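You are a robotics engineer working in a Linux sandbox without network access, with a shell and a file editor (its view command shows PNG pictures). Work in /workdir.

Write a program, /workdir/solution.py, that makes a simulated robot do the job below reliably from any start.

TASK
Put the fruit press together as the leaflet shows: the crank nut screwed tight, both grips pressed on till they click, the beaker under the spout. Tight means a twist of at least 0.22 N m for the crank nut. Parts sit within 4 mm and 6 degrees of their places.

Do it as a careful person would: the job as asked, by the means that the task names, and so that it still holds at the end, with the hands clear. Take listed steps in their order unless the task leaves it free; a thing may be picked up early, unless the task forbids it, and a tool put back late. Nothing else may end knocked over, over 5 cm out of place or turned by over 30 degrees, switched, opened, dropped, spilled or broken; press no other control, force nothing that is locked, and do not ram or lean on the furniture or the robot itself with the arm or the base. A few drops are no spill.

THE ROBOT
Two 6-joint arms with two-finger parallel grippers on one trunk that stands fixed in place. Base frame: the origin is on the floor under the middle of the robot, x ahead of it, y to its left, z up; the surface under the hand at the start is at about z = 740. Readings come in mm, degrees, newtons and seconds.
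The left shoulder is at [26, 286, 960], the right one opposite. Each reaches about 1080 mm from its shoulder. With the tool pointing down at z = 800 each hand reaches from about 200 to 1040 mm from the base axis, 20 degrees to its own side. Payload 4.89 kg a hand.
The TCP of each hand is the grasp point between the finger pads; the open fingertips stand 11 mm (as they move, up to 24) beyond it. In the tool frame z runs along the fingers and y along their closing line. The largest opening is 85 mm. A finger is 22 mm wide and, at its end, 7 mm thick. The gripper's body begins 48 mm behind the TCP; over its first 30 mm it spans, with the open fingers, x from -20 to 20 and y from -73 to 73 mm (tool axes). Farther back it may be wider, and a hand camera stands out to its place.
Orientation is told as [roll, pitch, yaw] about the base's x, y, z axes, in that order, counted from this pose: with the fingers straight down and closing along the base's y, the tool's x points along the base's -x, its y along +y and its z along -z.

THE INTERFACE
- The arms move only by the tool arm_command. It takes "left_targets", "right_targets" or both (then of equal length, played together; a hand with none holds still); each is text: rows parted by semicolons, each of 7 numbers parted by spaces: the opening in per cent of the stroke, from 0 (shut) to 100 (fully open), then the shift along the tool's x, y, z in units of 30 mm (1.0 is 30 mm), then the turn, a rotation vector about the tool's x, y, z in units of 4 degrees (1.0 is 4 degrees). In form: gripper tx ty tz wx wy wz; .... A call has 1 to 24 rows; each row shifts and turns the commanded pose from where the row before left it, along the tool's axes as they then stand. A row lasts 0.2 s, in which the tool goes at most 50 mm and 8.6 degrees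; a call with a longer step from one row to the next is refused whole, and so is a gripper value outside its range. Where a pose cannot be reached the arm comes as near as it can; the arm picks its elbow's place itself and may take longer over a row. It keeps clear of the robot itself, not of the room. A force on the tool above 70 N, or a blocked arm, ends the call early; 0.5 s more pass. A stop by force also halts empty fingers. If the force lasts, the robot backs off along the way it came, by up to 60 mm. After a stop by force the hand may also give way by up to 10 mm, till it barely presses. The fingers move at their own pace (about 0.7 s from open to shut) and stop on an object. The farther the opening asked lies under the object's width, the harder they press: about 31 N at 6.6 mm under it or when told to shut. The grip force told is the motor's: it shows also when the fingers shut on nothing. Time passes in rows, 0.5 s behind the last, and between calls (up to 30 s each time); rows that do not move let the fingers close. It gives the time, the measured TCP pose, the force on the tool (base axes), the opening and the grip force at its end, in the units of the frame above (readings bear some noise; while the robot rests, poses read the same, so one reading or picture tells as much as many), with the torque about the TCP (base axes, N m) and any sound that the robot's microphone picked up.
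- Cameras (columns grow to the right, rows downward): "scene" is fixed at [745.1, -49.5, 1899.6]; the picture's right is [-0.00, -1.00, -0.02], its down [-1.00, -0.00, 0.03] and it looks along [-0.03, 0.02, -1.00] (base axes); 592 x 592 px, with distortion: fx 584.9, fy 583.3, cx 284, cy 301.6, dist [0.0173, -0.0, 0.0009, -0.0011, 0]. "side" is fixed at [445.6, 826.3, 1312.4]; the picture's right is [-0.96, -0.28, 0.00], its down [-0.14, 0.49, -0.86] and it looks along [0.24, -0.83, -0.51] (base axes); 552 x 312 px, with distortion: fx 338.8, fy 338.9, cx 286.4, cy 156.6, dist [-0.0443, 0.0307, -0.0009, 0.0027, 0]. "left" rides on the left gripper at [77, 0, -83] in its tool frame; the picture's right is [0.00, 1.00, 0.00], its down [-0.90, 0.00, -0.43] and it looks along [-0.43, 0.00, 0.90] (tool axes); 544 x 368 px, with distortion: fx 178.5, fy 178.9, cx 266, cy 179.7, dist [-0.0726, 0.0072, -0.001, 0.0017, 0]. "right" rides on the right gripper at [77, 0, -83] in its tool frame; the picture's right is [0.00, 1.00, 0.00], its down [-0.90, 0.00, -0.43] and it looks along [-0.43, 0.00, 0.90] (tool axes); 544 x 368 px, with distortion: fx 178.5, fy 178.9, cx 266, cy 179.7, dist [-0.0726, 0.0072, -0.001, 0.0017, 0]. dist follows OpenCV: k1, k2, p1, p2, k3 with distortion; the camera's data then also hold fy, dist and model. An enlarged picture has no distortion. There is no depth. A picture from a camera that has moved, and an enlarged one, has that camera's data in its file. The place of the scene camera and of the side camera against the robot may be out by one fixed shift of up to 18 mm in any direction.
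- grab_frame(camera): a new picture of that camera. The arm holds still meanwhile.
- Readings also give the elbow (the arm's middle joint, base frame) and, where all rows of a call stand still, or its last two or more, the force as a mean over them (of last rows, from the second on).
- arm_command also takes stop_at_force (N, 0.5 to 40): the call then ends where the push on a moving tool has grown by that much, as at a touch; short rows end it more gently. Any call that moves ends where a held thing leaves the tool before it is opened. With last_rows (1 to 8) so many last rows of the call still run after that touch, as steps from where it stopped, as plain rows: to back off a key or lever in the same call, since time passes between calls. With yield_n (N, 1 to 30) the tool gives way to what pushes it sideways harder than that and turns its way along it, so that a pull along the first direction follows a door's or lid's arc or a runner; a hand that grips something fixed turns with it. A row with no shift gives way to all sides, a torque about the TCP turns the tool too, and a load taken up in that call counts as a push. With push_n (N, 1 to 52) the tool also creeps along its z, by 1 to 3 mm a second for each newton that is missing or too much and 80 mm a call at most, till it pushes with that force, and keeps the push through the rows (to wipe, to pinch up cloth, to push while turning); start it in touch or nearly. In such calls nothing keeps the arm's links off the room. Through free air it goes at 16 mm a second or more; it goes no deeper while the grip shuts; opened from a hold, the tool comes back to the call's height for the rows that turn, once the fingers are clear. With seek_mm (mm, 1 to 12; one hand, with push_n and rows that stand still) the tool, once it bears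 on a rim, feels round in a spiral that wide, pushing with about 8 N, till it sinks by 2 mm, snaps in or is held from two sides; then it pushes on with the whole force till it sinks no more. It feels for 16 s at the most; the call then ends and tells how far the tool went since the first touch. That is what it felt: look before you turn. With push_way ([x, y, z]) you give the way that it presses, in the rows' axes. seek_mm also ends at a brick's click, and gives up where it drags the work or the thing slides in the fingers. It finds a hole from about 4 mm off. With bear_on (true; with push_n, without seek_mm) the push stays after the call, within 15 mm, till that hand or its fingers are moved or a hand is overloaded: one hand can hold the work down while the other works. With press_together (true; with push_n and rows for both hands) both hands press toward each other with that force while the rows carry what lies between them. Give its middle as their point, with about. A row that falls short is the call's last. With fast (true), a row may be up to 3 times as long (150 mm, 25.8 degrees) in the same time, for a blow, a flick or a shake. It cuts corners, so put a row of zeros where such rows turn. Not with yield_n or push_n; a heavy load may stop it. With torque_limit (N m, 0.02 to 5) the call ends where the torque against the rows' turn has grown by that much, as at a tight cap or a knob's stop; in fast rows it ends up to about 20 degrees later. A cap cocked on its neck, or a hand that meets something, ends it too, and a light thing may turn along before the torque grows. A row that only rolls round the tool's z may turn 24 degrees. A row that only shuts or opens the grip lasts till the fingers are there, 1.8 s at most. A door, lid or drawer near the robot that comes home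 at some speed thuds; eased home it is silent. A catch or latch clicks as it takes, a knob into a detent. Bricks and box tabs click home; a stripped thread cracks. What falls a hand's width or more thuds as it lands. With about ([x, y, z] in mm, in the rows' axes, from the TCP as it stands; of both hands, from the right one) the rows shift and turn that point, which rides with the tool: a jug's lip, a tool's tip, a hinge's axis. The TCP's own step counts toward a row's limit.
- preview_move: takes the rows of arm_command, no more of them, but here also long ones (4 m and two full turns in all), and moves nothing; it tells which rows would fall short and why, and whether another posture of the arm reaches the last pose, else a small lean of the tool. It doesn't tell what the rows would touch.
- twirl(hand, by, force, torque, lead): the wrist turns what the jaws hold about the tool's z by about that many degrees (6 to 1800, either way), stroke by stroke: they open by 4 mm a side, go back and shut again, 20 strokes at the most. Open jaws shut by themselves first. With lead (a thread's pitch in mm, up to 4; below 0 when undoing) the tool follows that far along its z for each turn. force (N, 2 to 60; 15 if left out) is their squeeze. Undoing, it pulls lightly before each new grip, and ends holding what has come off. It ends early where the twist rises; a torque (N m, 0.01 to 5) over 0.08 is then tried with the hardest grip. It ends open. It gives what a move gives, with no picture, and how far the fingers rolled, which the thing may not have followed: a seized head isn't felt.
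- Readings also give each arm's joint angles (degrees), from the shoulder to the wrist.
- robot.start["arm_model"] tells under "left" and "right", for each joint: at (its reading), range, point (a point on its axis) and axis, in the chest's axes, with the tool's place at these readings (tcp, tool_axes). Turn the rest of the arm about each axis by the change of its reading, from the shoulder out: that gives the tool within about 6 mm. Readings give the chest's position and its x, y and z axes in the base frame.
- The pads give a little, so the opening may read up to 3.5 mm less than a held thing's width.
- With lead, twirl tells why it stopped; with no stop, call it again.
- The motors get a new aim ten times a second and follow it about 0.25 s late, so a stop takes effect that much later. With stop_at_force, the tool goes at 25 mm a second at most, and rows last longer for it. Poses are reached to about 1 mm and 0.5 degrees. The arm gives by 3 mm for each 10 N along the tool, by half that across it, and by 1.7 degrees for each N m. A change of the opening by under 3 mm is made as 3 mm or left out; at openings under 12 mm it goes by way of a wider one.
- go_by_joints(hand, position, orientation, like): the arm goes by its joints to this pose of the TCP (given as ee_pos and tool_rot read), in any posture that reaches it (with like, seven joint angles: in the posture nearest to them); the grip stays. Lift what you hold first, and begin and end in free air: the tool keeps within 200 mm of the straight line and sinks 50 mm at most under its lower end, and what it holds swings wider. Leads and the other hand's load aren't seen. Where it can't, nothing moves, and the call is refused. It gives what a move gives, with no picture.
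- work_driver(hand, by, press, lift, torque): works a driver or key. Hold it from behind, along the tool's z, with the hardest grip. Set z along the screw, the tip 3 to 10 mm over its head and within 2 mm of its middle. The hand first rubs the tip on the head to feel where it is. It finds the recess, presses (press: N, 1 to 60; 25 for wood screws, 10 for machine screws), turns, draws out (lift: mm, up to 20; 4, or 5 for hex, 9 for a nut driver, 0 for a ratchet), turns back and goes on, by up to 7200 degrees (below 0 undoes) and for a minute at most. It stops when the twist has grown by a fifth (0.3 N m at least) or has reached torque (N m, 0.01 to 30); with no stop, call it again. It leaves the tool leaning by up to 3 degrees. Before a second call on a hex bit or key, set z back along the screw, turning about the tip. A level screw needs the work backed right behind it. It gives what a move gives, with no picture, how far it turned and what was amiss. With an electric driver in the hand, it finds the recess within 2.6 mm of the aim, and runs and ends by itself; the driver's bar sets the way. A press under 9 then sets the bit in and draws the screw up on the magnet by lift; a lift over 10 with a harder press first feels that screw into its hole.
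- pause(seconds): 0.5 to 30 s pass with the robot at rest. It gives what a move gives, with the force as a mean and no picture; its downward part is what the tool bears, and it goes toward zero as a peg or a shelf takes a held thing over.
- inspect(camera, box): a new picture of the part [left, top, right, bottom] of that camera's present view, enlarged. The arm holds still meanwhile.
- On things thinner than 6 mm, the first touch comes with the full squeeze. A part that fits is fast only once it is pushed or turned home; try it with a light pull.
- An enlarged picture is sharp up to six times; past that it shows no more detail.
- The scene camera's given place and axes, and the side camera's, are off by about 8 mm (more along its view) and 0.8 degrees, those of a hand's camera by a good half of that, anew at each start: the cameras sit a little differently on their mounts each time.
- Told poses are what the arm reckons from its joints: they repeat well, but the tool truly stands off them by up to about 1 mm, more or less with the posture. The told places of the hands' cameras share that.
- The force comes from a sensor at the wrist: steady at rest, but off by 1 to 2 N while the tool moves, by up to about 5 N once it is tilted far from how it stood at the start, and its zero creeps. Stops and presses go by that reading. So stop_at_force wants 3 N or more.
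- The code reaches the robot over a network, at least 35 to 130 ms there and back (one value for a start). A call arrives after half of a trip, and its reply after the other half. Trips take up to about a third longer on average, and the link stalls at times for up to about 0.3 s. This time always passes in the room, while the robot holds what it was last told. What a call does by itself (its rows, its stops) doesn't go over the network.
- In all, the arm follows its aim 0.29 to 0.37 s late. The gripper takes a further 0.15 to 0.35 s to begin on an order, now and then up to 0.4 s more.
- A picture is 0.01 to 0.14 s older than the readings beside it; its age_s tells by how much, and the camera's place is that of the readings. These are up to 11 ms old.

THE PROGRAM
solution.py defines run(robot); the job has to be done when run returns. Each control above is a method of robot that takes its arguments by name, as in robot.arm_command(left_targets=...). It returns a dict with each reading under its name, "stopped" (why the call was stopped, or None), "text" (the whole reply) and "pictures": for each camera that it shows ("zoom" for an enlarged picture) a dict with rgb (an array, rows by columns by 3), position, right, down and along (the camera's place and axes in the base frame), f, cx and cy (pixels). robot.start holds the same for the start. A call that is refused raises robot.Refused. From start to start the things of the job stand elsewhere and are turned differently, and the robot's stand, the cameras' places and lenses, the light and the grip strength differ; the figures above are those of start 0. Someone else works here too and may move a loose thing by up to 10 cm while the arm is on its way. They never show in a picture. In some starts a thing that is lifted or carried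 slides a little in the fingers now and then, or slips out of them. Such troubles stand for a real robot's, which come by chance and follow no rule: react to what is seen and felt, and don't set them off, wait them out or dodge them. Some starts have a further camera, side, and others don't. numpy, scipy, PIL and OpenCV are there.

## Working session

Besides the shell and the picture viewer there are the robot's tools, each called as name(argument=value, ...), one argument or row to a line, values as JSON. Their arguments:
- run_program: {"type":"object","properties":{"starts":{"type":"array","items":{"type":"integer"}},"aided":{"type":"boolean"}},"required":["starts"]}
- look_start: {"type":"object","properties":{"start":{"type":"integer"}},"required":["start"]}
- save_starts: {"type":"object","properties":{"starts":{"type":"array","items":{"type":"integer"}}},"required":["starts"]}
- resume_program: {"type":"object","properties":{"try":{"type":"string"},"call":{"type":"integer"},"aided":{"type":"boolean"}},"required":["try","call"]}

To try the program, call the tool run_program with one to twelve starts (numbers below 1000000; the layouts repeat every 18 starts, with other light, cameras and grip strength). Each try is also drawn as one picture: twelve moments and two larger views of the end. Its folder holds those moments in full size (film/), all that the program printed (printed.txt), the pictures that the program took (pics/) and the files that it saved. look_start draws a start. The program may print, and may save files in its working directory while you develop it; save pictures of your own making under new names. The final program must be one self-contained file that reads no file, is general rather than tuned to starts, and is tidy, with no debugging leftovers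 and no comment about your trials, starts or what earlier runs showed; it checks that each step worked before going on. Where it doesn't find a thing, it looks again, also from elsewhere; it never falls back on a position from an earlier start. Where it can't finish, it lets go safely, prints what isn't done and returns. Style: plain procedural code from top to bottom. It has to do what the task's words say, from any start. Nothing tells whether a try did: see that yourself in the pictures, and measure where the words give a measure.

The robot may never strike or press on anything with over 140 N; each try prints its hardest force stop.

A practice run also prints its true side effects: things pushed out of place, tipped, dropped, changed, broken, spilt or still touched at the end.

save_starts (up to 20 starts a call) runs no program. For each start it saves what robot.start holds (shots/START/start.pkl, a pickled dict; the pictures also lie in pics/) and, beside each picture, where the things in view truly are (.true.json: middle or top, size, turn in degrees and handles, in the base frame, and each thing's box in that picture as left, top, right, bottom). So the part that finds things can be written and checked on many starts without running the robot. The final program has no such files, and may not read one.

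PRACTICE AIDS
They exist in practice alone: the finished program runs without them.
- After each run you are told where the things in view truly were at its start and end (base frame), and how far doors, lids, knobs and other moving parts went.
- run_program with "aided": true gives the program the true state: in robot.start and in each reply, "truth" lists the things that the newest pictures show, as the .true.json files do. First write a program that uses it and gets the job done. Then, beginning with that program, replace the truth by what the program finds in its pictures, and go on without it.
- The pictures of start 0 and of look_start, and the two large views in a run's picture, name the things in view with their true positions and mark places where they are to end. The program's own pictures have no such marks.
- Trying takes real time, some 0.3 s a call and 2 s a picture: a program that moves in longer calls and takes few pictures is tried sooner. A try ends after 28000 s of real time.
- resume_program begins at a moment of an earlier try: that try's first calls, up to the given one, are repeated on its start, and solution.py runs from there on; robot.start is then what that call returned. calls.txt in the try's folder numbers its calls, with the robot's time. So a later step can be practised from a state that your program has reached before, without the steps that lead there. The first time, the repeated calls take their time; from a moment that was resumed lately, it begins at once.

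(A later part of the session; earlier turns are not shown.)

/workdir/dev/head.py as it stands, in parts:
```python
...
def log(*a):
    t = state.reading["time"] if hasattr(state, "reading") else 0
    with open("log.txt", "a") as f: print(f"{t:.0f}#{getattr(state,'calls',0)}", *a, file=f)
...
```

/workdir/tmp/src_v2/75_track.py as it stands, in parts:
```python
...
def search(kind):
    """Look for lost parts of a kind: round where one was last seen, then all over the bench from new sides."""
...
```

```bash
cd /workdir; cat src/70_grasps.py
```

```text
# ---------------------------------------------------------------- choosing grasps
# A grasp is a tool pose in the part's own frame, with the width between the fingers and a cost.
# A direct one may set the part in its place; after any other the part is handed over or put down and grasped anew.

RELEASE, STANDOFF, REGRASP_COST, DEAREST_GRASP = 10.0, 100.0, 5.0, 22.0


def grasp(tip, approach, closing, size, cost=0.0, direct=True):
    pose = frame(np.asarray(tip, float), approach, np.cross(closing, approach)) @ shift(0, 0, -finger_tip(size))
    return Record(pose=pose, size=size, cost=cost, direct=direct)


def round_grasp(size, low, tilt=0.0, cost=0.0, direct=True):
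    """Across an upright round body, the tool tilted with its camera side down, the fingers reaching down to low."""
    return grasp([-0.17 * tilt, 0, low + 11 * np.sin(np.radians(tilt))], apply(turn(Y, tilt), -Z), -Y, size, cost, direct)


def slant_grasp(tilt, rise):
    """Across the belly of a lying grip, the tool tilted from the grip's axis, the fingers this far over the least height."""
    approach = apply(turn(Y, tilt), -Z)
    return grasp([rise - 9.3 + 11 * abs(approach[2]), 0, 23 + 8.5 * approach[2]], approach, -Y, 23, (tilt - 45) / 12 + rise / 2, tilt <= 90)


def grip_grasps():
    """Across the belly of a lying or a standing grip, and from end to end of a lying one."""
    lying = [slant_grasp(tilt, rise) for tilt in range(45, 136, 15) for rise in (0, 2, 4)] + [grasp([-2, 0, 19.2], -X, Z, 38.5, 7, False)]
    return with_rolls(lying) + [round_grasp(23, 15, 0, 1), round_grasp(23, 17, 30, 3)]


def end_grasp(lean, depth):
    """Across the thickness of a stave, at its end."""
    return grasp([0, 0, 55 - depth], apply(turn(Y, lean), -Z), Y, 10, (24 - depth) / 8 + abs(lean) / 10)


def canted(g, angle):
    """A grasp turned about a stave's length, so that it takes a tipped stave by two opposite edges."""
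    return Record(**{**vars(g), "pose": turn(Z, angle) @ g.pose})


def stave_grasps():
    """Across the thickness and across the width, all round the stave. Only those near its end can set it in a socket."""
    found = [end_grasp(lean, depth) for lean in (0, -15, 15, -35, 35) for depth in (24, 16)]
    found += [grasp([0, 0, 33], apply(turn(X, lean), -Z), X, 31, 3 + abs(lean) / 10) for lean in (0, -20, 20, -40, 40)]
    for z, lean in itertools.product((0, 12, 24, 36, 46, 53), (0, -20, 20, -40, 40)):
        cost = abs(lean) / 30 + (max(z - 15, 0) / 18) ** 2
        corner = 11 * np.sin(np.radians(abs(lean)))
        found += [grasp([0, corner - past, z], apply(turn(X, lean), -Y), X, 31, cost + more, False)
                  for past, more in ((8, 0), (3.5, 0.5), (1.5, 2), (0, 4), (-1.3, 7))]
        found += [grasp([corner - past, 0, z], apply(turn(Y, lean), -X), Y, 10, cost + more, False) for past, more in ((8, 0), (-3, 1))]
        found += [canted(grasp([0, corner - past, z], apply(turn(X, lean), -Y), X, 32, cost + more, False), cant)
                  for past, more in ((9, 3), (6, 5)) for cant in (-25, 25)]
    return found


def with_rolls(grasps):
    return grasps + [Record(**{**vars(g), "pose": g.pose @ turn(Z, 180)}) for g in grasps]


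ALL_ROUND = np.array([turn(Z, yaw) for yaw in range(0, 360, 15)])
STAVE_TURNS = np.array([HOME, turn(X, 180), turn(Y, 180), turn(Z, 180)])
GRASPS = {
    "disc": [round_grasp(32, 8.5, 35)],
    "plate": [round_grasp(42, 11, 35)],
    "block": [round_grasp(48, 18), round_grasp(48, 14, 35, 1), round_grasp(48, 25, 0, 2), round_grasp(48, 10, 50, 3)],
    "stave": with_rolls(stave_grasps()),
    "hoop": with_rolls([grasp([0, 70.2, 9], -Z, Y, 14)]),
    "washer": [round_grasp(40, 2), round_grasp(40, 4, 0, 2), round_grasp(40, 2, 20, 2), round_grasp(40, 1.5, 38, 5, False)],
    "crank": [round_grasp(32, 16), round_grasp(32, 15, 20, 4, False), round_grasp(32, 15, 38, 5, False)],
    "grip": grip_grasps(),
    "beaker": [round_grasp(45, 18, 20), round_grasp(45, 16, 35, 1), round_grasp(45, 24, 10, 2), round_grasp(45, 13, 50, 3)],
}
TAKINGS = [[end_grasp(side * lean, 24).pose for side in (-1, 1) if lean or side > 0] for lean in (0, 15, 35)]


def symmetries(kind):
    return STAVE_TURNS if kind == "stave" else ALL_ROUND


def gripper_balls(opening, backs=(0,)):
    """The gripper as balls, at several distances back along its way in."""
    balls = np.vstack([finger_balls(opening), hand_balls(opening)])
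    return np.vstack([balls - [0, 0, back, 0] for back in backs])


def clearances(tools, balls, solids):
    """For each tool pose, the gap between the balls and the solids, and their gap to the board and the table."""
    points, top = apply(tools, balls[:, :3]), state.board[2, 3]
    close = near(solids, tools[:, :3, 3].mean(0), 260)
    low = points[..., 2] - balls[:, 3] < max([top] + [s.pose[2, 3] + np.abs(s.pose[2, :3]) @ s.half for s in close]) + 12
    gaps, radii = np.full((2, *low.shape), 12.0), np.broadcast_to(balls[:, 3], low.shape)[low]
    gaps[0][low] = distance(close, points[low]) - radii
    gaps[1][low] = np.minimum(distance(moved(BOARD.solids[:1], state.board), points[low]), points[low][:, 2] - top + 12) - radii
    return np.minimum(gaps.min(2), 12)


def raised_obstacles(*skip):
    """The obstacles without the board's slab, which counts as ground."""
    return [s for s in obstacles(*skip) if s.half[:2].min() < 170 or s.half[2] > 10]


def arm_is_clear(hand, T, solids):
    """Whether an arm reaches a tool pose with its links clear of the solids, of the robot itself and of the other arm when that is parked."""
    q = joints_for(hand, T)
    if q is None:
        return False
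    body = body_balls(hand, q, 50)
    return min(gap_to(solids, body[8:26]), own_gap(body), gap_between(body, link_balls(OTHER[hand], PARKED)[:8])) > 10


def deliveries(hand, in_hand, size, step):
    """Ways to set a held part in its place, best first: the poses that the part goes through, and a cost."""
    solids, found = obstacles(), []
    places = step.place @ symmetries(step.kind)
    places = places[(places @ inv(in_hand))[:, 2, 2] < 0.2]
    for way in step.ways if len(places) else []:
        way = state.press @ np.array(way)
        gaps = np.minimum(*clearances(way[-1] @ places @ inv(in_hand), gripper_balls(size + RELEASE, (0, 30)), solids))
        for place, gap in zip(places[gaps > step.least_gap], gaps[gaps > step.least_gap]):
            poses = way @ place
            if all(arm_is_clear(hand, T, solids) for T in poses @ inv(in_hand)):
                q = joints_for(hand, poses[-1] @ inv(in_hand))
                strain = effort(hand, q) / 90 + abs(q[5]) / 60 + abs(q[4] - 90) / 20 + abs(q[3] - 95) / 40 + 30 / q[2]
                found.append(Record(place=place, poses=poses, cost=strain - min(gap, 8)))
        if found:
            break
    return sorted(found, key=lambda way: way.cost)


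def takings(taker, step):
    """The straightest grasps at a stave's end with which a hand can set it in its socket."""
    for group in TAKINGS:
        found = [S @ G for G in group if deliveries(taker, inv(G), 10, step) for S in STAVE_TURNS]
        if found:
            return found
    return []


def meeting(giver, in_hand, size, grasps):
    """Where the other hand can take over a held stave by its end: the giver's tool pose and the taker's grasp, or None."""
    taker, solids, options = OTHER[giver], obstacles(), []
    for G in grasps:
        gap = gap_between(gripper_balls(size + 12, (0, 30)), placed_balls(in_hand @ G, gripper_balls(30, (0, 40))))
        pointing = (in_hand @ G)[:3, 2]
        if gap < 5:
            continue
        level = frame(0 * Z, Y if giver == "right" else -Y, -Z) @ inv(frame(0 * Z, Z - pointing, Z + pointing + 0.01 * X))
        for pitch, yaw, roll in itertools.product((0, -30, 30, -60), (0, -25, 25), (0, -20, 20)):
            R = turn(Z, yaw) @ turn(X, roll) @ turn(Y, pitch) @ level
            for rank, spot in enumerate(((-90, -200, 180), (-90, 200, 220), (-110, 0, 300))):
                T = shift(state.press[:3, 3] + spot - apply(R, in_hand[:3, 3])) @ R
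                qs = joints_for(giver, T), joints_for(taker, T @ in_hand @ G)
                if qs[0] is not None and qs[1] is not None:
                    strain = sum(np.abs(q[3:] - [95, 90, 0]) ** 2 @ [0.5, 1, 0.15] for q in qs) / 1500
                    options.append((strain + 2 * rank - min(gap, 25) / 4, T, G, qs))
    for _, T, G, qs in sorted(options, key=lambda option: option[0])[:25]:
        bodies = [body_balls(hand, q, 35) for hand, q in zip((giver, taker), qs)]
        starts = (giver, T @ shift(0, 0, -60)), (taker, T @ in_hand @ G @ shift(0, 0, -55))
        if gap_between(bodies[0][:26], bodies[1]) > 25 and gap_between(bodies[0], bodies[1][:26]) > 25:
            least = min(min(gap_to(solids, body[8:]), own_gap(body)) for body in bodies)
            if least > 20 and all(arm_is_clear(hand, start, solids) for hand, start in starts):
                return T, G
    return None


def burden(part):
    """How much of the other loose parts lies over a part."""
    points = apply(part.pose, SHAPES[part.kind].skin[::3])
    others = near(solids_of(other for other in state.loose if other is not part), part.pose[:3, 3], 90)
    return np.mean(np.any([distance(others, points + rise * Z) < -1.5 for rise in (6, 14, 25, 40)], axis=0))


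def clear_grasps(part, solids):
    """The grasps of a part that the hand has room for: hand, grasp, tool pose, opening and cost."""
    own, found = solids_of([part]), []
    pose = part.pose if part.kind in ("stave", "crank") else frame(part.pose[:3, 3], part.pose[:3, 2], Z)
    grasps = [(g, pose @ S @ g.pose) for g in GRASPS[part.kind] for S in symmetries(part.kind)]
    for size in {g.size for g, _ in grasps}:
        group = [(g, T) for g, T in grasps if g.size == size and T[2, 2] < -0.55]
        shut = clearances(np.array([T for _, T in group]), finger_balls(size), solids) if group else []
        group = [option for option, gap, height in zip(group, *shut) if gap > 0.3 and height > 0.5]
        for spare in (14, 9, 5):
            if not group:
                break
            tools = np.array([T for _, T in group])
            gaps, heights = clearances(tools, gripper_balls(size + spare, (0, 25, 55, 90)), solids)
            gaps = np.minimum(gaps, clearances(tools, hand_balls(size + spare), own)[0])
            for (g, T), gap, height in zip(group, gaps, heights):
                if gap > 0.3 and height > 0.3:
                    cost = g.cost + 6 / (0.3 + min(gap, 6)) + 6 / (spare / 2 - 1) + slope(-T[:3, 2]) / 25
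                    found += [Record(hand=hand, part=part, grasp=g, tool=T, opening=size + spare, cost=cost + far_side(hand, T)) for hand in HANDS]
            group = [option for option, gap, height in zip(group, gaps, heights) if gap < 5 or height <= 0.3]
    return found


def best_pickup(part, step):
    """The best of the clear grasps that an arm reaches and can finish the step from, at once or after the part is grasped anew."""
    def least_cost(way):
        return way.cost + REGRASP_COST * (not way.grasp.direct)

    solids, direct, passable, best = raised_obstacles(part), {}, {}, None
    standing = moved(PRESS.solids, state.press) + solids_of(state.fitted)
    grasps = {hand: takings(OTHER[hand], step) if part.kind == "stave" else [] for hand in HANDS}
    ways = clear_grasps(part, solids)
    for way, T in itertools.product(ways, step.tried):
        if np.linalg.norm((way.tool - T)[:3, 3]) < 15 and np.abs(np.diag(way.tool[:3, :3].T @ T[:3, :3])).min() > 0.98:
            way.cost += 7
    for way in sorted(ways, key=least_cost):
        hand, g, key = way.hand, way.grasp, (way.hand, id(way.grasp))
        if least_cost(way) > (best.cost - 0.4 if best else DEAREST_GRASP + 4 * step.impasses):
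            break
        stops = way.tool, way.tool @ shift(0, 0, -STANDOFF), shift(0, 0, 125) @ way.tool
        if not all(arm_is_clear(hand, T, solids) for T in stops):
            continue
        path = [way.tool] + line(way.tool, stops[1], 20) + line(way.tool, stops[2], 20)
        if clearances(np.array(path), hand_balls(way.opening), standing)[0].min() < 4:
            continue
        if key not in direct:
            direct[key] = g.direct and bool(deliveries(hand, inv(g.pose), g.size, step))
        way.direct = direct[key]
        way.cost += abs(joints_for(hand, way.tool)[5]) / 150 + REGRASP_COST * (not way.direct)
        if best is None or way.cost < best.cost:
            if not way.direct and key not in passable:
                passable[key] = not g.direct if part.kind != "stave" else meeting(hand, inv(g.pose), g.size, grasps[hand]) is not None
            best = way if way.direct or passable[key] else best
    return best


def far_side(hand, T):
    """The cost of reaching across to the other arm's side."""
    return max(0.0, (T[1, 3] - state.press[1, 3]) * (1 if hand == "right" else -1) + 60) / 40


def urgency(part):
    """Leaning staves go before standing ones, and these before the lying ones, from the top of a heap down."""
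    lean = min(slope(part.pose[:3, 2]), slope(-part.pose[:3, 2]))
    if part.kind != "stave":
        return -part.setbacks
    height = part.pose[2, 3] - state.board[2, 3]
    return (3 if 4 < lean < 60 else 2 if lean <= 4 else height / 30) - 3 * (burden(part) > 0) - 1.5 * part.setbacks


def choose(step, parts):
    """The best way to pick up one of the parts, or None."""
    best = None
    for rank, part in sorted(((urgency(part), part) for part in parts), key=lambda entry: -entry[0]):
        if best is not None and best.cost < 3 + REGRASP_COST * (part.kind == "stave") - 5 * rank:
            break
        way = best_pickup(part, step)
        if way is not None:
            way.cost -= 5 * rank
            best = way if best is None or way.cost < best.cost else best
    return best


def shove_plans(part, wanted):
    """Ways to shove a boxed-in stave, by a wanted length or more, to where it lies flat and the fingers fit round it, best first.

    Each has the places on the ground where the pushing face starts and ends (x along the push), and the stave's new pose."""
    on_board = part.pose[2, 3] > state.board[2, 3] + 2
    centre = np.r_[part.pose[:2, 3], state.board[2, 3] - 12 * (not on_board)]
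    solids = raised_obstacles(part) + ([] if on_board else [box(state.board, [*BOARD.solids[0].half[:2], 60])])
    grid = level_grid(centre - 280, centre + 280, 2, centre[2])
    free = np.min([distance(near(solids, centre, 330), grid + rise * Z) for rise in (4, 13)], axis=0).reshape(int(np.sqrt(len(grid))), -1)

    def gap(poses, points):
        cells = (apply(poses, points)[..., :2] - grid[0, :2]) / 2
        return ndimage.map_coordinates(free, np.moveaxis(cells, -1, 0), order=1, mode="nearest").min(-1)

    def overhang(poses):
        bounds = BOARD.solids[0].half[:2] + (-4 if on_board else np.array([20, 110]))
        return (np.abs(apply(inv(state.board) @ poses, np.array([-20 * X, 20 * X]))[..., :2]) - bounds).max((-1, -2))

    rim, finger = (prism(rectangle(*half), 0, 0, 4, sides=False)[:, :3] for half in ((55, 15.5), (11, 6.5)))
    fingers, corners = np.vstack([finger + 26.5 * Y, finger - 26.5 * Y]), apply(part.pose, SHAPES["stave"].skin)
    start, lengths, options = frame(centre, Z, part.pose[:3, 2]), np.arange(10, 201, 5), []
    least, outmost = min(gap(start[None], rim)[0], 0.5) - 1, max(overhang(start[None])[0] + 1, 0)
    for aside, angle, quarter in itertools.product((0, -3, 3, -6, 6), range(-12, 13, 2), range(0, 360, 90)):
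        squared = start @ shift(0, aside, 0) @ turn(Z, angle)
        push = squared @ turn(Z, quarter)
        poses = spread_over(np.outer(lengths, push[:3, 0]), [squared]).astype(float)
        gaps = np.where(overhang(poses) < outmost, gap(poses, rim), -99)
        passage = np.minimum.accumulate(gaps)
        room_at_end = np.max([np.minimum(gap(poses, fingers + along * X), 6) - abs(along) / 15 for along in (-36, -24, 0, 24, 36)], axis=0)
        cramped = np.maximum(120 - distance(TRUNK, apply(poses, np.array([-55 * X, 55 * X]))).max(1), 0) / 8
        costs = np.maximum(lengths / 40, (wanted - lengths) / 5) + abs(angle) / 3 + abs(aside) / 6 + cramped
        costs -= np.minimum(passage, 4) + np.minimum(gaps, 8) / 2 + room_at_end
        costs[(passage < least) | (gaps < 0) | (room_at_end < 2)] = np.inf
        best, behind = costs.argmin(), apply(inv(push), corners)[:, 0].min() - 3
        face = push @ shift(behind, 0, 0), push @ shift(lengths[best] - (15.5 if quarter % 180 else 55), 0, 0)
        options.append(Record(cost=costs[best], face=np.array(face), pose=poses[best] @ frame(5 * Z, X, Y)))
    return sorted((way for way in options if np.isfinite(way.cost)), key=lambda way: way.cost)
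```

```bash
cd /workdir; cat src/30_motion.py; cat dev/pv.py dev/tl.py dev/boot.py
```

```text
# ---------------------------------------------------------------- moving

class Setback(Exception):
    """A step did not work out and may be tried afresh."""


def ask(name, **arguments):
    state.calls = getattr(state, "calls", 0) + 1  #D
    try:
        reply = getattr(state.robot, name)(**arguments)
    except state.robot.Refused as refusal:
        raise Setback(f"a call was refused ({refusal})")
    extra = [l for l in reply.get("text", "").split("\n") if l and not l.startswith(("left", "right", "chest", "time")) and "as much as was asked" not in l]  #D
    if extra and name != "inspect": log("    reply", name, extra, [k for k in reply if not k.startswith(("left", "right", "chest", "time"))])  #D
    if "left_ee_pos" in reply:
        state.reading = reply
    watch(reply)  #D
    state.heard += str(reply.get("heard", ""))
    return reply


def measured(hand):
    T = shift(state.reading[hand + "_ee_pos"])
    T[:3, :3] = Rotation.from_euler("xyz", state.reading[hand + "_tool_rot"], degrees=True).as_matrix()
    return T @ POINTING_DOWN


def joints(hand):
    return np.delete(state.reading[hand + "_joint angles"], 2)


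def width(hand):
    return state.reading[hand + "_opening"]


def play(hand, poses, **options):
    """Send the tool through the poses, one row each. Returns why it stopped early, or None."""
    while poses:
        poses = line(state.aim[hand], poses[0], 48, 8.4) + poses[1:]
        batch, poses = poses[:24], poses[24:]
        steps = [untwist(inv(A) @ B) for A, B in zip([state.aim[hand]] + batch, batch)]
        rows = [" ".join(f"{v:.4f}" for v in [state.opening[hand] / 0.85, *step[:3] / 30, *step[3:] / 4]) for step in steps]
        stopped = ask("arm_command", **{hand + "_targets": "; ".join(rows)}, **options)["stopped"]
        miss = untwist(inv(batch[-1]) @ measured(hand))
        off = np.linalg.norm(miss[:3]) > 2.5 or np.linalg.norm(miss[3:]) > 1.2
        state.aim[hand] = batch[-1] @ twist(miss * (1.0 if stopped or off or "push_n" in options else 0.25))
        if stopped and "left the tool" in stopped:
            raise Setback("a part slipped out of the fingers")
        if stopped:
            return stopped
    return None


def line(A, B, step=30.0, angle=7.0):
    """Poses along the straight way from A to B."""
    v = untwist(inv(A) @ B)
    count = int(max(1, np.ceil(np.linalg.norm(v[:3]) / step), np.ceil(np.linalg.norm(v[3:]) / angle)))
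    return [A @ twist(v * (i + 1) / count) for i in range(count)]


def glide(hand, T, step=30.0, **options):
    return play(hand, line(state.aim[hand], T, step), **options)


def set_jaws(hand, opening):
    state.opening[hand] = float(np.clip(opening, 0, 85))
    play(hand, [state.aim[hand]])


def obstacles(*skip):
    return state.furniture + solids_of(part for part in state.loose + state.fitted if not any(part is other for other in skip))


def arm_and_load(hand, q, opening):
    balls, held = body_balls(hand, q, opening), state.held[hand]
    if held is None:
        return balls
    return np.vstack([balls, placed_balls(arm_points(hand, q)[0] @ held.pose, SHAPES[held.kind].balls)])


def fellow(hand):
    """The other arm as balls: where it is if it has to stay there, else where it parks."""
    other = OTHER[hand]
    return arm_and_load(other, joints(other) if state.held[other] else PARKED, state.opening[other])


def swept(hand, poses):
    """The arm and its load as balls, all along the straight ways through the tool poses."""
    stops = [joints_for(hand, T) for A, B in zip(poses[:1] + poses, poses) for T in line(A, B, 45, 20)]
    return np.vstack([arm_and_load(hand, q, state.opening[hand]) for q in stops if q is not None])


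def own_gap(balls):
    """Smallest gap between the balls of an arm and the trunk, or between its hand and its own links."""
    hand = balls[26:]
    return min(gap_to(TRUNK, balls[4:26]) - 15, gap_to(TRUNK, hand) + 2, gap_between(hand, balls[:15]) + 8, gap_between(hand, balls[15:20]) + 20)


def room(hand, q, solids, other):
    """The smallest gaps of the arm and its load at the joint angles q: to the solids, to the robot itself and to the table."""
    balls = arm_and_load(hand, q, state.opening[hand])
    return np.array([gap_to(solids, balls[8:]), own_gap(balls), gap_between(balls, other) - 5, (balls[:, 2] - balls[:, 3]).min() - TABLE_TOP])


def swing(hand, qa, qb):
    """Joint angles on the direct way from qa to qb, close enough together for one row each."""
    for count in itertools.count(1):
        way = np.linspace(qa, qb, count + 1)
        poses = [arm_points(hand, q)[0] for q in way]
        steps = np.array([apart(A, B) for A, B in zip(poses, poses[1:])])
        if np.all(steps.max(0) <= (44, 8)):
            return list(way[1:])


def route(hand, goal, tight=False):
    """Joint angles of a clear way to the goal, or None. Unless it is tight, it keeps above anything that may stand on the bench."""
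    solids, margins = obstacles(), np.array([5.0, 5, 5, 5] if tight else [18.0, 18, 18, 130])
    start, other = joints(hand), arm_and_load(OTHER[hand], joints(OTHER[hand]), width(OTHER[hand]))
    ends = [(arm_points(hand, q)[0], room(hand, q, solids, other)) for q in (start, goal)]

    def leg(qa, qb):
        way = swing(hand, qa, qb)
        for q in np.linspace(qa, qb, 2 * len(way) + 1)[1:]:
            T = arm_points(hand, q)[0]
            allowed = np.min([gaps - 1 + 0.15 * np.linalg.norm(T[:3, 3] - end[:3, 3]) for end, gaps in ends], axis=0)
            if np.any(room(hand, q, solids, other) < np.minimum(margins, allowed)):
                return None
        return way

    def raised(q, height):
        T = arm_points(hand, q)[0]
        lifted = joints_for(hand, shift(0, 0, max(0.0, height - T[2, 3])) @ T)
        return q if lifted is None else lifted

    home = np.r_[(start[0] + goal[0]) / 2, PARKED[1:5], (start[5] + goal[5]) / 2]
    options = [[]] + [[raised(start, h), raised(goal, h)] for h in (900, 1000, 1100)]
    detours = np.clip(home + state.random.uniform(-1, 1, (25 * tight, 6)) * [50, 25, 30, 45, 45, 60], JOINT_LOW, JOINT_HIGH)
    options += [[raised(start, 1080), via, raised(goal, 1080)] for via in (home, PARKED)] + [[via] for via in detours]
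    for stops in options:
        way, stops = [], [start] + stops + [goal]
        for qa, qb in zip(stops, stops[1:]):
            part = leg(qa, qb) if np.abs(qa - qb).max() > 1e-6 else []
            if part is None:
                break
            way += part
        else:
            return way
    return None


def travel(hand, T, *onward, make_way=True):
    """Bring the tool to a pose through free air. The other arm, if empty, makes way for that and for the poses that are to follow."""
    goal, other = joints_for(hand, T), OTHER[hand]
    if goal is None:
        raise Setback("a pose is out of reach")
    blocked = gap_between(swept(hand, [T, *onward]), body_balls(other, joints(other), width(other))) < 25
    movable = make_way and not state.held[other] and np.abs(joints(other) - PARKED).max() > 3
    way = None if blocked and movable else route(hand, goal)
    if way is None and movable:
        park(other)
        way = route(hand, goal)
    way = route(hand, goal, tight=True) if way is None else way
    if way is None:
        raise Setback("there is no clear way")
    stopped = play(hand, [arm_points(hand, q)[0] for q in way[:-1]] + [T])
    if not stopped and apart(state.aim[hand], T)[0] > 1.5:
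        stopped = glide(hand, T)
    if stopped or apart(measured(hand), T)[0] > 4:
        log("  not there", T[:3, 3], untwist(inv(T) @ measured(hand)), goal, joints(hand), state.reading["text"][:300])  #D
        raise Setback(f"the {hand} arm did not arrive ({stopped})")


def park(hand):
    travel(hand, arm_points(hand, PARKED)[0], make_way=False)


def effort(hand, q):
    return np.abs((q - joints(hand)) * JOINT_COST).max()

# python dev/pv.py RUNDIR from to [cols scale] : sheet of the zoom pictures between two calls
exec(open('/workdir/dev/off.py').read())
d,a,b=sys.argv[1],int(sys.argv[2]),int(sys.argv[3]); R=run_views(d); ims=[]
for c in sorted(R):
    if a<=c<=b:
        v=view_of(R[c],'left'); im=cv2.resize(v.rgb,(544,368)); p=at_height(v,np.array(v.rgb.shape[1::-1])/2,760)
        cv2.putText(im,f'{c} eye{v.eye.round().astype(int)} at{p[:2].round().astype(int)}',(5,22),0,.7,(255,255,255),2); ims.append(im)
sheet(ims,'/workdir/tmp/a.png',int(sys.argv[4]) if len(sys.argv)>4 else 4,float(sys.argv[5]) if len(sys.argv)>5 else .7)
# python dev/tl.py RUNDIR [from to] : compact timeline: where each picture looked
exec(open('/workdir/dev/off.py').read())
d=sys.argv[1]; a,b=(int(x) for x in sys.argv[2:4]) if len(sys.argv)>2 else (0,9999); R=run_views(d); out=[]; last=None; n=0; na=0
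for l in open(d+'/calls.txt'):
    w=l.split()
    if not w or not w[0].isdigit(): continue
    c=int(w[0])
    if not a<=c<=b: continue
    if c not in R: na+=1; continue
    j=json.load(open(R[c])); e=np.array(j['position']); v=Record(pose=told_pose(j),eye=e,f=j['f'],centre=np.array([j['cx'],j['cy']]))
    dd=rays(v,np.array([272,184])); tilt=slope(-unit(dd)); p=at_height(v,np.array([272,184]),760)
    key='S' if e[2]>1500 else 'P' if tilt>38 or j['f']/np.linalg.norm(p-e)>3 else tuple((p[:2]/1).round().astype(int).tolist())
    same=last is not None and (key==last or (isinstance(key,tuple) and isinstance(last,tuple) and np.hypot(*np.subtract(key,last))<25)) and na<2
    if same: out[-1][2]+=1
    else: out.append([c,key,1,na]); last=key
    na=0
print(' '.join((f'<{na}> ' if na>1 else '')+f"{c}:{str(k).replace(' ','')}x{n}" for c,k,n,na in out))
# boot(final_run_dir, dev_run_dir_of_same_start): redo the survey offline from the recorded pictures
exec(open('/workdir/dev/off.py').read())
def camera_of(f):
    j=json.load(open(f)); T=told_pose(j)
    if T[2,3]>1500: return 'scene'
    return j.get('camera') or j.get('of')
def full_view(f,camera,point=None):
    v=view_of(f,camera); p=at_height(v,np.array(v.rgb.shape[1::-1])/2,770) if point is None else point
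    v.scale=v.f/np.linalg.norm(p-v.eye)
    if camera in HANDS:
        q=joints_for(camera,v.told@inv(state.mount[camera]))
        if q is not None: v.body=body_balls(camera,q,state.opening[camera])
    return v
def boot(d,dev):
    vars(state).update(pickle.load(open(dev+'/state00.pkl','rb'))); ref=Record(trim=dict(state.trim),press=state.press.copy())
    R=run_views(d); cs=sorted(R); views=[]; cam='left'; state.opening={h:85. for h in HANDS}
    for c in state.trim: state.trim[c]=np.eye(4)
    prev=None; scene_seen=0
    for c in cs[1:]:
        if json.load(open(R[c]))['position'][2]>1500:
            scene_seen+=1; views.append(full_view(R[c],'scene'))
            if scene_seen==8: break
            continue
        T=told_pose(json.load(open(R[c])))
        if prev is not None and cam=='left' and c-prev>2 and len(views)>15: cam='right'
        views.append(full_view(R[c],cam)); prev=c
    return R,views,ref
```

```bash
cd /workdir; export OMP_NUM_THREADS=1; python dev/tl.py runs/023_start115 280 480; sed -n '/^ *325 /,/^ *425 /p' runs/023_start115/calls.txt | cut -c1-150 | head -110
```

```text
281:(670,280)x1 <7> 289:(983,38)x1 290:(787,81)x1 291:Px2 <6> 299:(854,18)x1 300:(782,85)x1 301:Px2 304:(753,244)x3 <3> 312:(754,259)x1 <7> 320:(683,-195)x1 321:(716,-1)x1 <9> 331:Px2 333:(827,161)x1 334:(780,79)x1 <2> 337:Px2 339:(824,174)x1 340:(779,81)x1 <9> 350:Px2 352:(823,174)x1 353:(779,81)x1 <2> 356:Px2 358:(838,179)x1 359:(782,80)x1 <10> 370:Px2 372:(842,182)x1 373:(784,83)x1 <2> 376:Px2 378:(820,184)x1 379:(781,83)x1 <6> 386:Px2 388:(820,161)x1 389:(775,81)x1 391:Px1 <3> 395:Px2 <3> 401:(857,208)x1 403:(798,157)x1 405:Px2 409:(804,161)x1 411:(827,88)x1 413:(847,145)x1 415:(819,125)x4 423:(864,295)x3 <2> 430:(842,295)x1 <5> 436:Px2 <10> 448:Px3 451:(808,33)x1 <6>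 458:Px3 461:(808,37)x1 <6> 468:Px3 471:(807,35)x1 <5> 477:Px4
325 566.2 s arm_command
326 567.8 s arm_command
327 573.4 s arm_command
328 581.3 s arm_command
329 583.4 s arm_command
330 587.2 s arm_command
331 587.2 s inspect
332 587.3 s inspect
333 587.4 s inspect
334 587.4 s inspect
335 588.7 s arm_command
336 590.7 s arm_command
337 590.7 s inspect
338 590.8 s inspect
339 590.9 s inspect
340 590.9 s inspect
341 592.2 s arm_command
342 597.0 s arm_command
343 598.6 s arm_command
344 600.3 s arm_command
345 617.2 s arm_command
346 618.2 s arm_command
347 620.9 s arm_command
348 621.9 s arm_command
349 622.9 s arm_command
350 622.9 s inspect
351 623.0 s inspect
352 623.1 s inspect
353 623.1 s inspect
354 624.4 s arm_command
355 626.2 s arm_command
356 626.2 s inspect
357 626.3 s inspect
358 626.4 s inspect
359 626.5 s inspect
360 627.7 s arm_command
361 632.3 s arm_command
362 633.2 s arm_command
363 634.8 s arm_command
364 636.7 s arm_command
365 653.6 s arm_command
366 654.5 s arm_command
367 657.3 s arm_command
368 658.2 s arm_command
369 660.8 s arm_command
370 660.8 s inspect
371 660.9 s inspect
372 661.0 s inspect
373 661.0 s inspect
374 662.3 s arm_command
375 664.4 s arm_command
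376 664.4 s inspect
377 664.5 s inspect
378 664.6 s inspect
379 664.6 s inspect
380 665.9 s arm_command
381 670.4 s arm_command
382 671.4 s arm_command
383 673.5 s arm_command
384 674.7 s arm_command
385 676.2 s arm_command
386 676.2 s inspect
387 676.3 s inspect
388 676.4 s inspect
389 676.5 s inspect
390 679.6 s arm_command
391 679.6 s inspect
392 684.2 s arm_command
393 690.1 s arm_command
394 692.0 s arm_command
395 692.1 s inspect
396 696.4 s arm_command
397 696.5 s inspect
398 702.4 s arm_command
399 704.0 s arm_command
400 709.5 s arm_command
401 709.5 s inspect
402 713.1 s arm_command
403 713.2 s inspect
404 715.4 s arm_command
405 715.4 s inspect
406 719.8 s arm_command
407 719.8 s inspect
408 725.1 s arm_command
409 725.1 s inspect
410 727.1 s arm_command
411 727.2 s inspect
412 730.6 s arm_command
413 730.7 s inspect
414 733.5 s arm_command
415 733.6 s inspect
416 735.6 s arm_command
417 735.6 s inspect
418 738.9 s arm_command
419 739.0 s inspect
420 741.7 s arm_command
421 741.7 s inspect
422 749.2 s arm_command
423 749.3 s inspect
424 752.3 s arm_command
425 752.3 s inspect
```

```bash
cd /workdir; export OMP_NUM_THREADS=1; python dev/pv.py runs/023_start115 328 400 5 0.62; ls runs/023_start115 runs/023_start115/pics | head -20
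```

```text
runs/023_start115:
calls.txt
film
film.png
pics
printed.txt
solution.py

runs/023_start115/pics:
000_left.json
000_left.png
000_right.json
000_right.png
000_scene.json
000_scene.png
000_side.json
000_side.png
004_zoom.json
004_zoom.png
007_zoom.json
```

View /workdir/tmp/a.png

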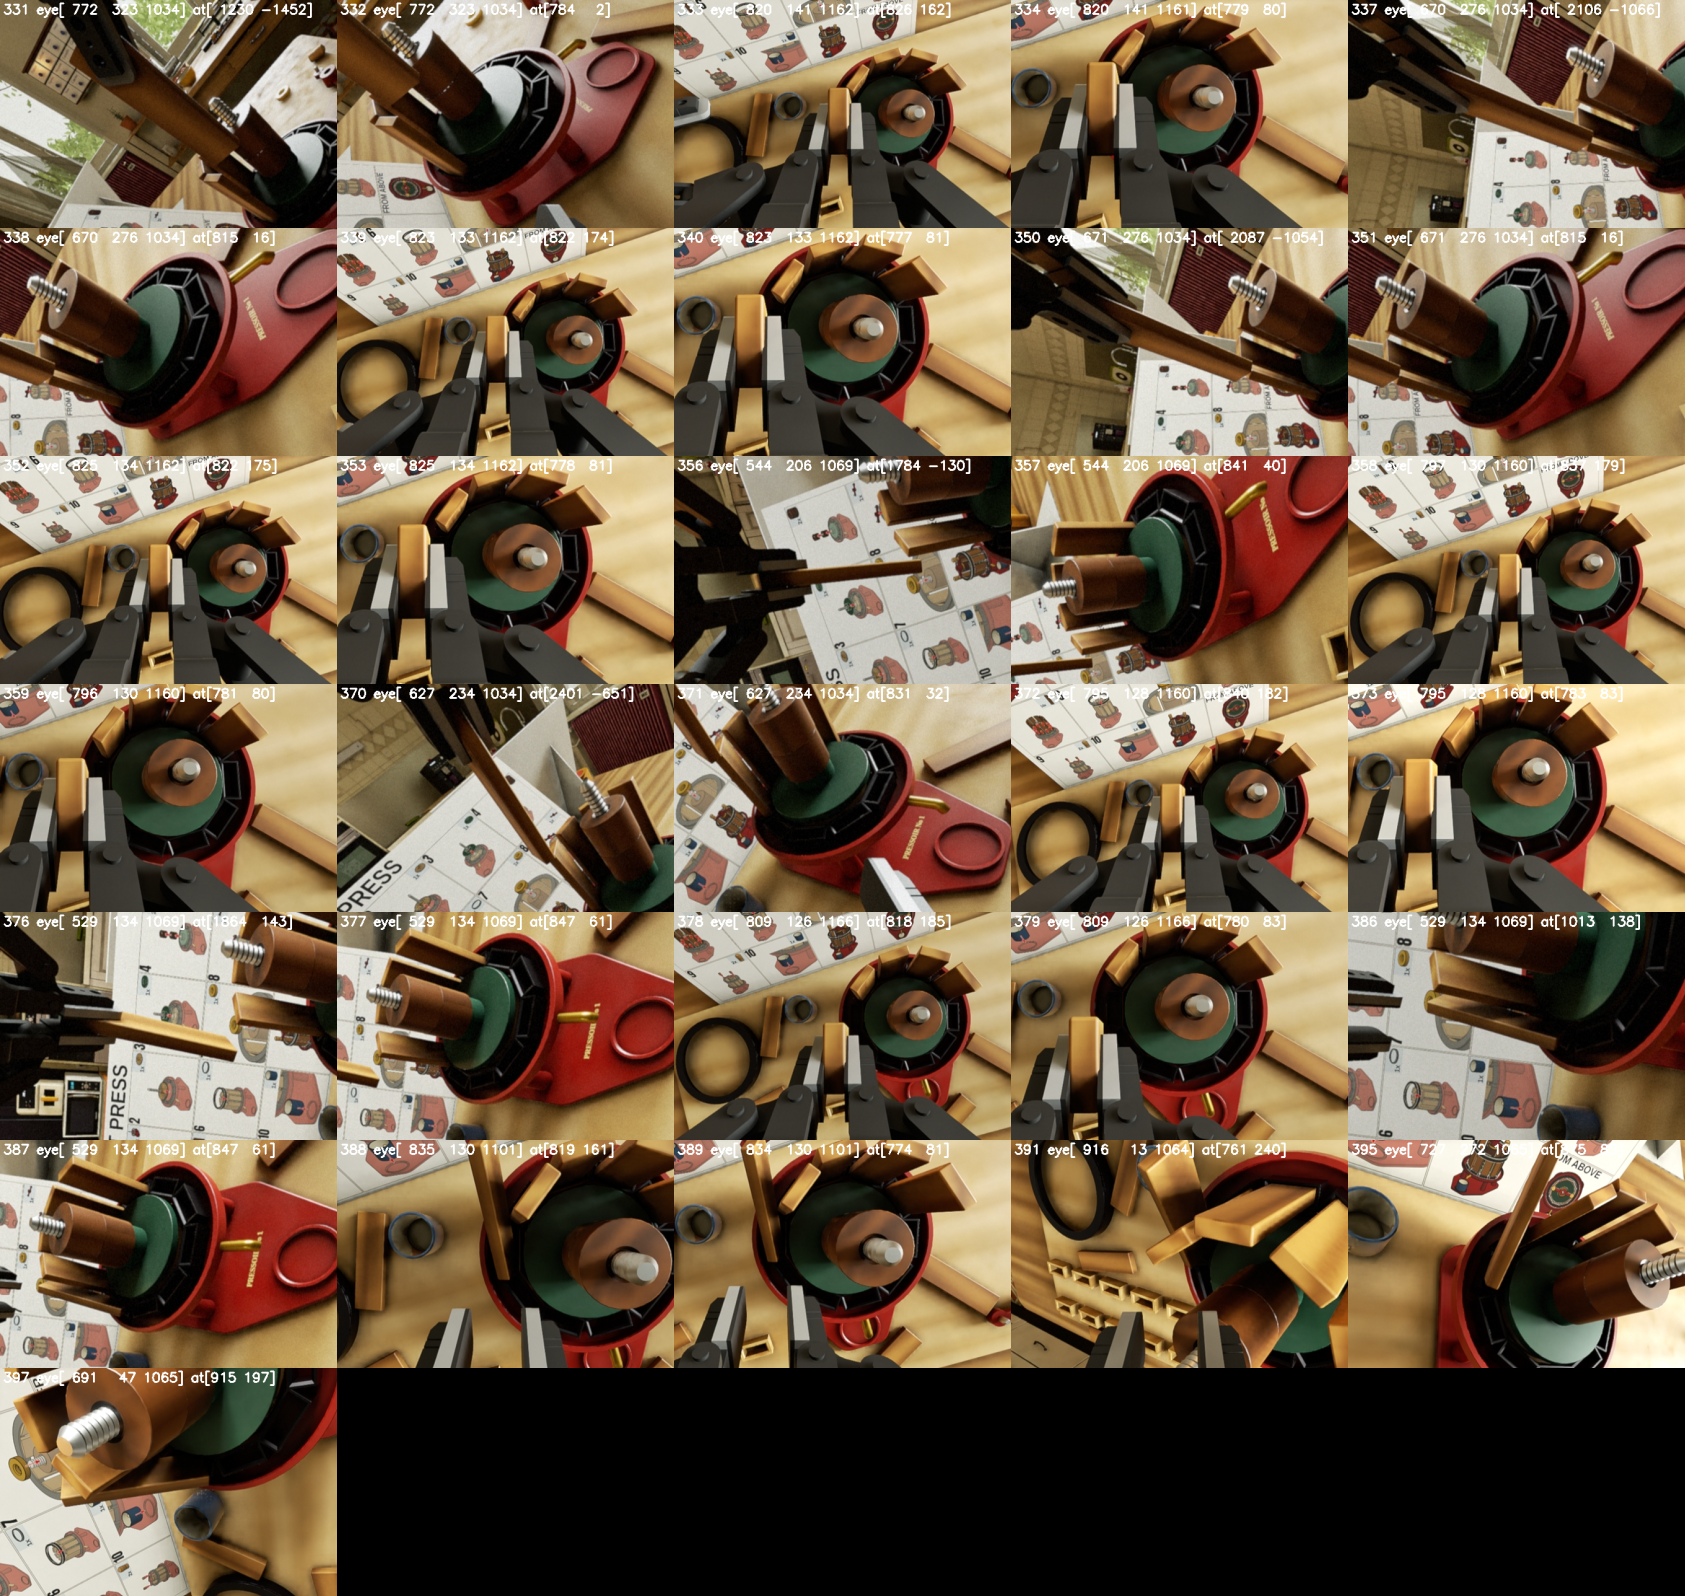

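```bash
cd /workdir; cat > tmp/st1.py <<'E'
import glob,re,collections
C=collections.Counter(); ex=collections.defaultdict(list)
for f in sorted(glob.glob('runs/02[124]_start*/log.txt')):
    L=open(f).read().split('\n'); kind=None; i=0
    for i,l in enumerate(L):
        m=re.search(r' held (\w+) (\w+)',l)
        if m: kind=m.group(2)
        if re.search(r'#\d+ +set ',l):
            seq=[]; j=i+1
            while j<len(L) and ('bore' in L[j] or 'reply' in L[j] or 'feel' in L[j] or 'TRUTH' in L[j]):
                if 'bore' in L[j]: seq.append('seek' if 'seek' in L[j].split('[')[0] else 'bear')
                j+=1
            bad='SETBACK' in L[j]
            C[kind,'+'.join(seq),'miss' if bad else 'ok']+=1
            if kind=='stave' and seq: ex[f].append([x[:130] for x in L[i-1:j+1] if 'reply' not in x])
for k in sorted(C): print(k,C[k])
for f,e in ex.items():
    for s in e: print(f); print('\n'.join(s))
E
python tmp/st1.py | head -150
```

```text
('beaker', '', 'ok') 16
('beaker', 'bear', 'miss') 2
('beaker', 'bear', 'ok') 4
('beaker', 'bear+seek', 'miss') 2
('block', '', 'miss') 1
('block', '', 'ok') 42
('crank', '', 'ok') 21
('disc', '', 'ok') 21
('grip', '', 'ok') 39
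('grip', 'bear', 'ok') 3
('grip', 'bear+seek', 'miss') 1
('hoop', '', 'miss') 1
('hoop', '', 'ok') 21
('plate', '', 'ok') 21
('stave', '', 'ok') 209
('stave', 'bear+seek', 'ok') 1
('washer', '', 'miss') 1
('washer', '', 'ok') 21
runs/021_start36/log.txt
725#389   feel right 29.5 [-1.9, -1.3, 2.3] [  6.8  -1.2 -28.7  -0.1   0.4   0.1]
725#389   set True 17.5 [-1.9, -1.3, 2.3]
727#390   bore {} 17.6 [  4.4  -0.7 -17.   -0.    0.2   0.2]
735#391    TRUTH st7:64.0/z874/t4
735#391   bore {'seek_mm': 3.5} -0.1 [ 3.1  3.5  0.7  0.2 -1.9  0. ]
736#392    TRUTH st7:66.2/z873/t1
738#395   anchor left [-0.5  0.4  0.2 -0.5] 0.52 395
```

```bash
cd /workdir; export OMP_NUM_THREADS=1; cat tmp/b2.py | head -40; cat dev/off.py | head -60; cat src/40_camera.py
```

```text
exec(open('/workdir/dev/boot.py').read())
R,_,ref=boot('/workdir/runs/023_start112','/workdir/runs/024_start112')
state.trim,state.press,state.board=pickle.load(open('/workdir/tmp/boot023_112.pkl','rb')); state.fitted=[]
ims=[]
def anch(c,cam,op=85):
    state.opening[cam]=op; wide=study(full_view(R[c],cam,apply(state.press,[20,0,60])))
    seen=refine(PRESS,state.press,[wide],[],reaches=(2.5,2,1.5,1,1,0.7),stiffness=(3,3,3,1e7,1e7,40))
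    print(c,cam,untwist(inv(state.press)@seen),round(support(PRESS,seen,[wide],[],least=0),2),wide.eye.round())
    im=overlay(wide,[(PRESS,seen)],1); cv2.putText(im,str(c),(5,25),0,.9,(255,255,255),2); ims.append(im)
for c,cam in ((94,'left'),(96,'right'),(134,'left'),(136,'right'),(163,'left'),(165,'right'),(208,'left'),(210,'right'),(226,'left'),(228,'right'),(242,'left'),(244,'right')): anch(c,cam,85 if cam=='left' else 40)
for cs in ((100,102,104,106),(169,171,173,175),(214,216,218,220)):
    state.opening['left']=85; views=[full_view(R[c],'left') for c in cs]
    seen=find_press(views,state.press[:3,3],heading(state.press[:3,0])); print('follow',untwist(inv(state.press)@seen),support(PRESS,seen,views))
sheet(ims,'/workdir/tmp/a.png',4,.7)
import glob,pickle,sys,time,json,re
for _f in sorted(glob.glob('/workdir/src/[1-8]*.py')): exec(compile(open(_f).read(),_f,'exec'))
np.set_printoptions(precision=2,suppress=True,linewidth=200)
state.trim={c:np.eye(4) for c in('left','right','scene','side')}
state.random=np.random.default_rng(0); state.missed=set()
def log(*a): pass
def brief(p): return ''
def show(*a): pass
def scene(i):
    state.press,state.board,state.loose=pickle.load(open(f'/workdir/tmp/pb{i}.pkl','rb')); state.fitted=[]; state.held=dict.fromkeys(HANDS); state.opening={h:40. for h in HANDS}
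    for p in state.loose: p.setbacks=0
    state.reading={h+'_joint angles':np.insert(PARKED,2,0) for h in HANDS}|{h+'_opening':40 for h in HANDS}
    furnish()
def unpack(d):
    d=dict(d); d['rgb']=cv2.imdecode(d.pop('png'),1); d.setdefault('scale',d['f']/(d['told'][2,3]-770)); return seat(Record(**d))
def load(f): return [unpack(d) for d in pickle.load(open(f,'rb'))]
def truth(i):
    names={}
    for f in sorted(glob.glob(f'/workdir/shots/{i%18}/pics/*.true.json')):
        for t in json.load(open(f))['things']: names[(t['name'],tuple(t['centre']))]=t
    return list(names.values())
def sheet(ims,out,cols=3,scale=1):
    ims=[cv2.resize(i,None,fx=scale,fy=scale,interpolation=cv2.INTER_AREA if scale<1 else cv2.INTER_CUBIC) for i in ims]
    H=max(i.shape[0] for i in ims);W=max(i.shape[1] for i in ims); rows=(len(ims)+cols-1)//cols
    M=np.zeros((rows*H,cols*W,3),np.uint8)
    for k,i in enumerate(ims): M[k//cols*H:k//cols*H+i.shape[0],k%cols*W:k%cols*W+i.shape[1]]=i
    cv2.imwrite(out,M[:,:,::-1])
def old(f):
    z=pickle.load(open(f,'rb'))
    return seat(Record(camera=z['cam'],told=told_pose(z),f=z['f'],centre=np.array([z['cx'],z['cy']]),rgb=np.ascontiguousarray(z['rgb']),body=np.zeros((0,4))))
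def dataset(d):
    V={k:load(f'{d}/{k}.pkl') for k in('scene','cal_left','cal_right','sur_left','sur_right')}
    for c in state.trim: state.trim[c]=np.eye(4)
    vs=sum(V.values(),[])
    for v in vs: seat(v)
    calibrate(vs); return V
def edge_img(v):
    im=(study(v).rgb*0.8).astype(np.uint8); im[v.cells]=(0,255,255); return im
def overlay(v,items,scale=2,solids=(),crop=None):
    im=cv2.resize(v.rgb,None,fx=scale,fy=scale,interpolation=cv2.INTER_CUBIC); study(v)
    for sh,T,*rest in items:
        o=visible(sh,T,v,solids)
        if not len(o): continue
        off=misfits(v,T,o,2.5)[1]
        for p,e in zip(project(v,apply(T,o[:,:3])),off):
            cv2.circle(im,tuple(np.rint((p*scale+scale/2-.5)*16).astype(int)),16,(0,255,255) if abs(e)<1.2 else (255,0,255),-1,cv2.LINE_AA,4)
        if rest: cv2.putText(im,str(rest[0]),tuple((project(v,T[:3,3])*scale).astype(int)),0,.5,(255,255,255),1,cv2.LINE_AA)
    if crop is not None:
        P,r=crop; c=project(v,np.array(P,float))*scale; r=r/pixel_size(v,np.array(P,float))*scale
        im=cv2.warpAffine(im,np.array([[200/r,0,200-c[0]*200/r],[0,200/r,200-c[1]*200/r]]),(400,400))
    return im
def tri(*obs):
    eyes=np.array([v.eye for v,u in obs]); d=np.array([rays(v,u) for v,u in obs]); p=meeting_points(eyes,d,np.zeros(len(obs),int))[0]
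    return p, np.round([np.linalg.norm(np.cross(p-e,unit(x))) for e,x in zip(eyes,d)],1)
def onplane(v,u,p0,n):
    d=rays(v,u); return v.eye+d*((np.array(p0)-v.eye)@n)/(d@np.array(n))
def fitdims(make,x0,views,its=(4,3,2,1.5,1,1,1),names=None):
    x=np.array(x0,float)
    for reach in its:
        sh,T=make(x); seen=visible(sh,T,[study(v) for v in views],()); o0=placed_outline(T,sh.outline); Js=[]

# ---------------------------------------------------------------- cameras

def told_pose(picture):
    T = shift(picture["position"])
    axes = np.stack([picture["right"], picture["down"], picture["along"]], 1)
    T[:3, :3] = Rotation.from_matrix(axes).as_matrix()
    return T


def project(view, points):
    p = apply(view.back, points)
    return view.centre + view.f * p[..., :2] / np.maximum(p[..., 2:], 1.0)


def rays(view, pixels):
    p = (np.asarray(pixels, float) - view.centre) / view.f
    return np.concatenate([p, np.ones_like(p[..., :1])], -1) @ view.pose[:3, :3].T


def at_height(view, pixels, z):
    d = rays(view, pixels)
    return view.eye + d * ((z - view.eye[2]) / d[..., 2])[..., None]


def seat(view):
    """Set a view's pose from its told pose and what is known of the camera's true mounting."""
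    view.pose = view.told @ state.trim[view.camera]
    view.back, view.eye = inv(view.pose), view.pose[:3, 3]
    return view


def snap(camera, point, radius):
    """An enlarged picture round a point, reaching about radius above and below it."""
    lens = state.lenses[camera]
    told = told_pose(lens) if camera not in HANDS else state.aim[camera] @ state.mount[camera]
    p = apply(inv(told @ state.trim[camera]), np.asarray(point, float))
    size = np.array(lens["rgb"].shape[1::-1], float)
    half = size / size[1] * max(radius / p[2], size[1] / 12 / lens["f"])
    corners = p[:2] / p[2] + half * [[-1, -1], [1, -1], [-1, 1], [1, 1]]
    k1, k2 = lens.get("dist", (0, 0))[:2]
    square = (corners**2).sum(1, keepdims=True)
    corners = np.clip([lens["cx"], lens["cy"]] + lens["f"] * corners * (1 + k1 * square + k2 * square**2), 0, size)
    area = corners[[0, 2], 0].max(), corners[:2, 1].max(), corners[[1, 3], 0].min(), corners[2:, 1].min()
    if min(area[2] - area[0], area[3] - area[1]) < 20:
        raise Setback("a place is outside the camera's view")
    picture = ask("inspect", camera=camera, box=[int(round(v)) for v in area])["pictures"]["zoom"]
    view = Record(camera=camera, told=told_pose(picture), f=picture["f"], rgb=np.ascontiguousarray(picture["rgb"]),
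                  centre=np.array([picture["cx"], picture["cy"]]), scale=picture["f"] / np.linalg.norm(p),
                  body=np.vstack([body_balls(hand, joints(hand), width(hand)) for hand in HANDS]))
    return seat(view)


def viewpoint(hand, point, direction, reach, rolls=range(-150, 181, 30), margin=25.0, other=None):
    """The easiest clear tool pose from which the hand's camera looks at a point along a direction."""
    options = []
    for roll, aside in itertools.product(rolls, (13, 3, 23)):
        T = frame(point - unit(direction) * reach, direction, -X) @ turn(Z, roll) @ turn(Y, aside) @ shift(-state.mount[hand][:3, 3])
        q = joints_for(hand, T)
        if q is not None:
            options.append((effort(hand, q) + 0.3 * abs(roll) + 2 * abs(aside - 13), T, q))
    solids, other = obstacles(), fellow(hand) if other is None else other
    for _, T, q in sorted(options, key=lambda option: option[0]):
        if room(hand, q, solids, other).min() > margin:
            return T
    return None


def downward(lean, azimuth):
    """A direction that leans from straight down toward an azimuth."""
    return apply(turn(Z, azimuth) @ turn(Y, -lean), -Z)


def look(hand, point, direction, reach, radius, **options):
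    """Go and take one enlarged picture. Returns a list of that view, empty if it can't be had."""
    T = viewpoint(hand, np.asarray(point, float), direction, reach, **options)
    if T is None:
        return []
    try:
        travel(hand, T)
        return [snap(hand, point, radius)]
    except Setback:
        return []


def look_around(hand, point, reach, radius, lean=19.0, count=3, start=0.0):
    """Views of a point from several sides, as far as the arm can get there."""
    views = []
    for azimuth in start + np.arange(count) * 360 / count:
        for tilt, swerve, scale in ((1, 0, 1), (1, 30, 0.85), (1, -30, 0.85), (0.5, 0, 0.85), (0.5, 0, 1.3), (0.1, 0, 0.85)):
            found = look(hand, point, downward(lean * tilt, azimuth + swerve), reach * scale, radius)
            views += found
            if found:
                break
    return views
```

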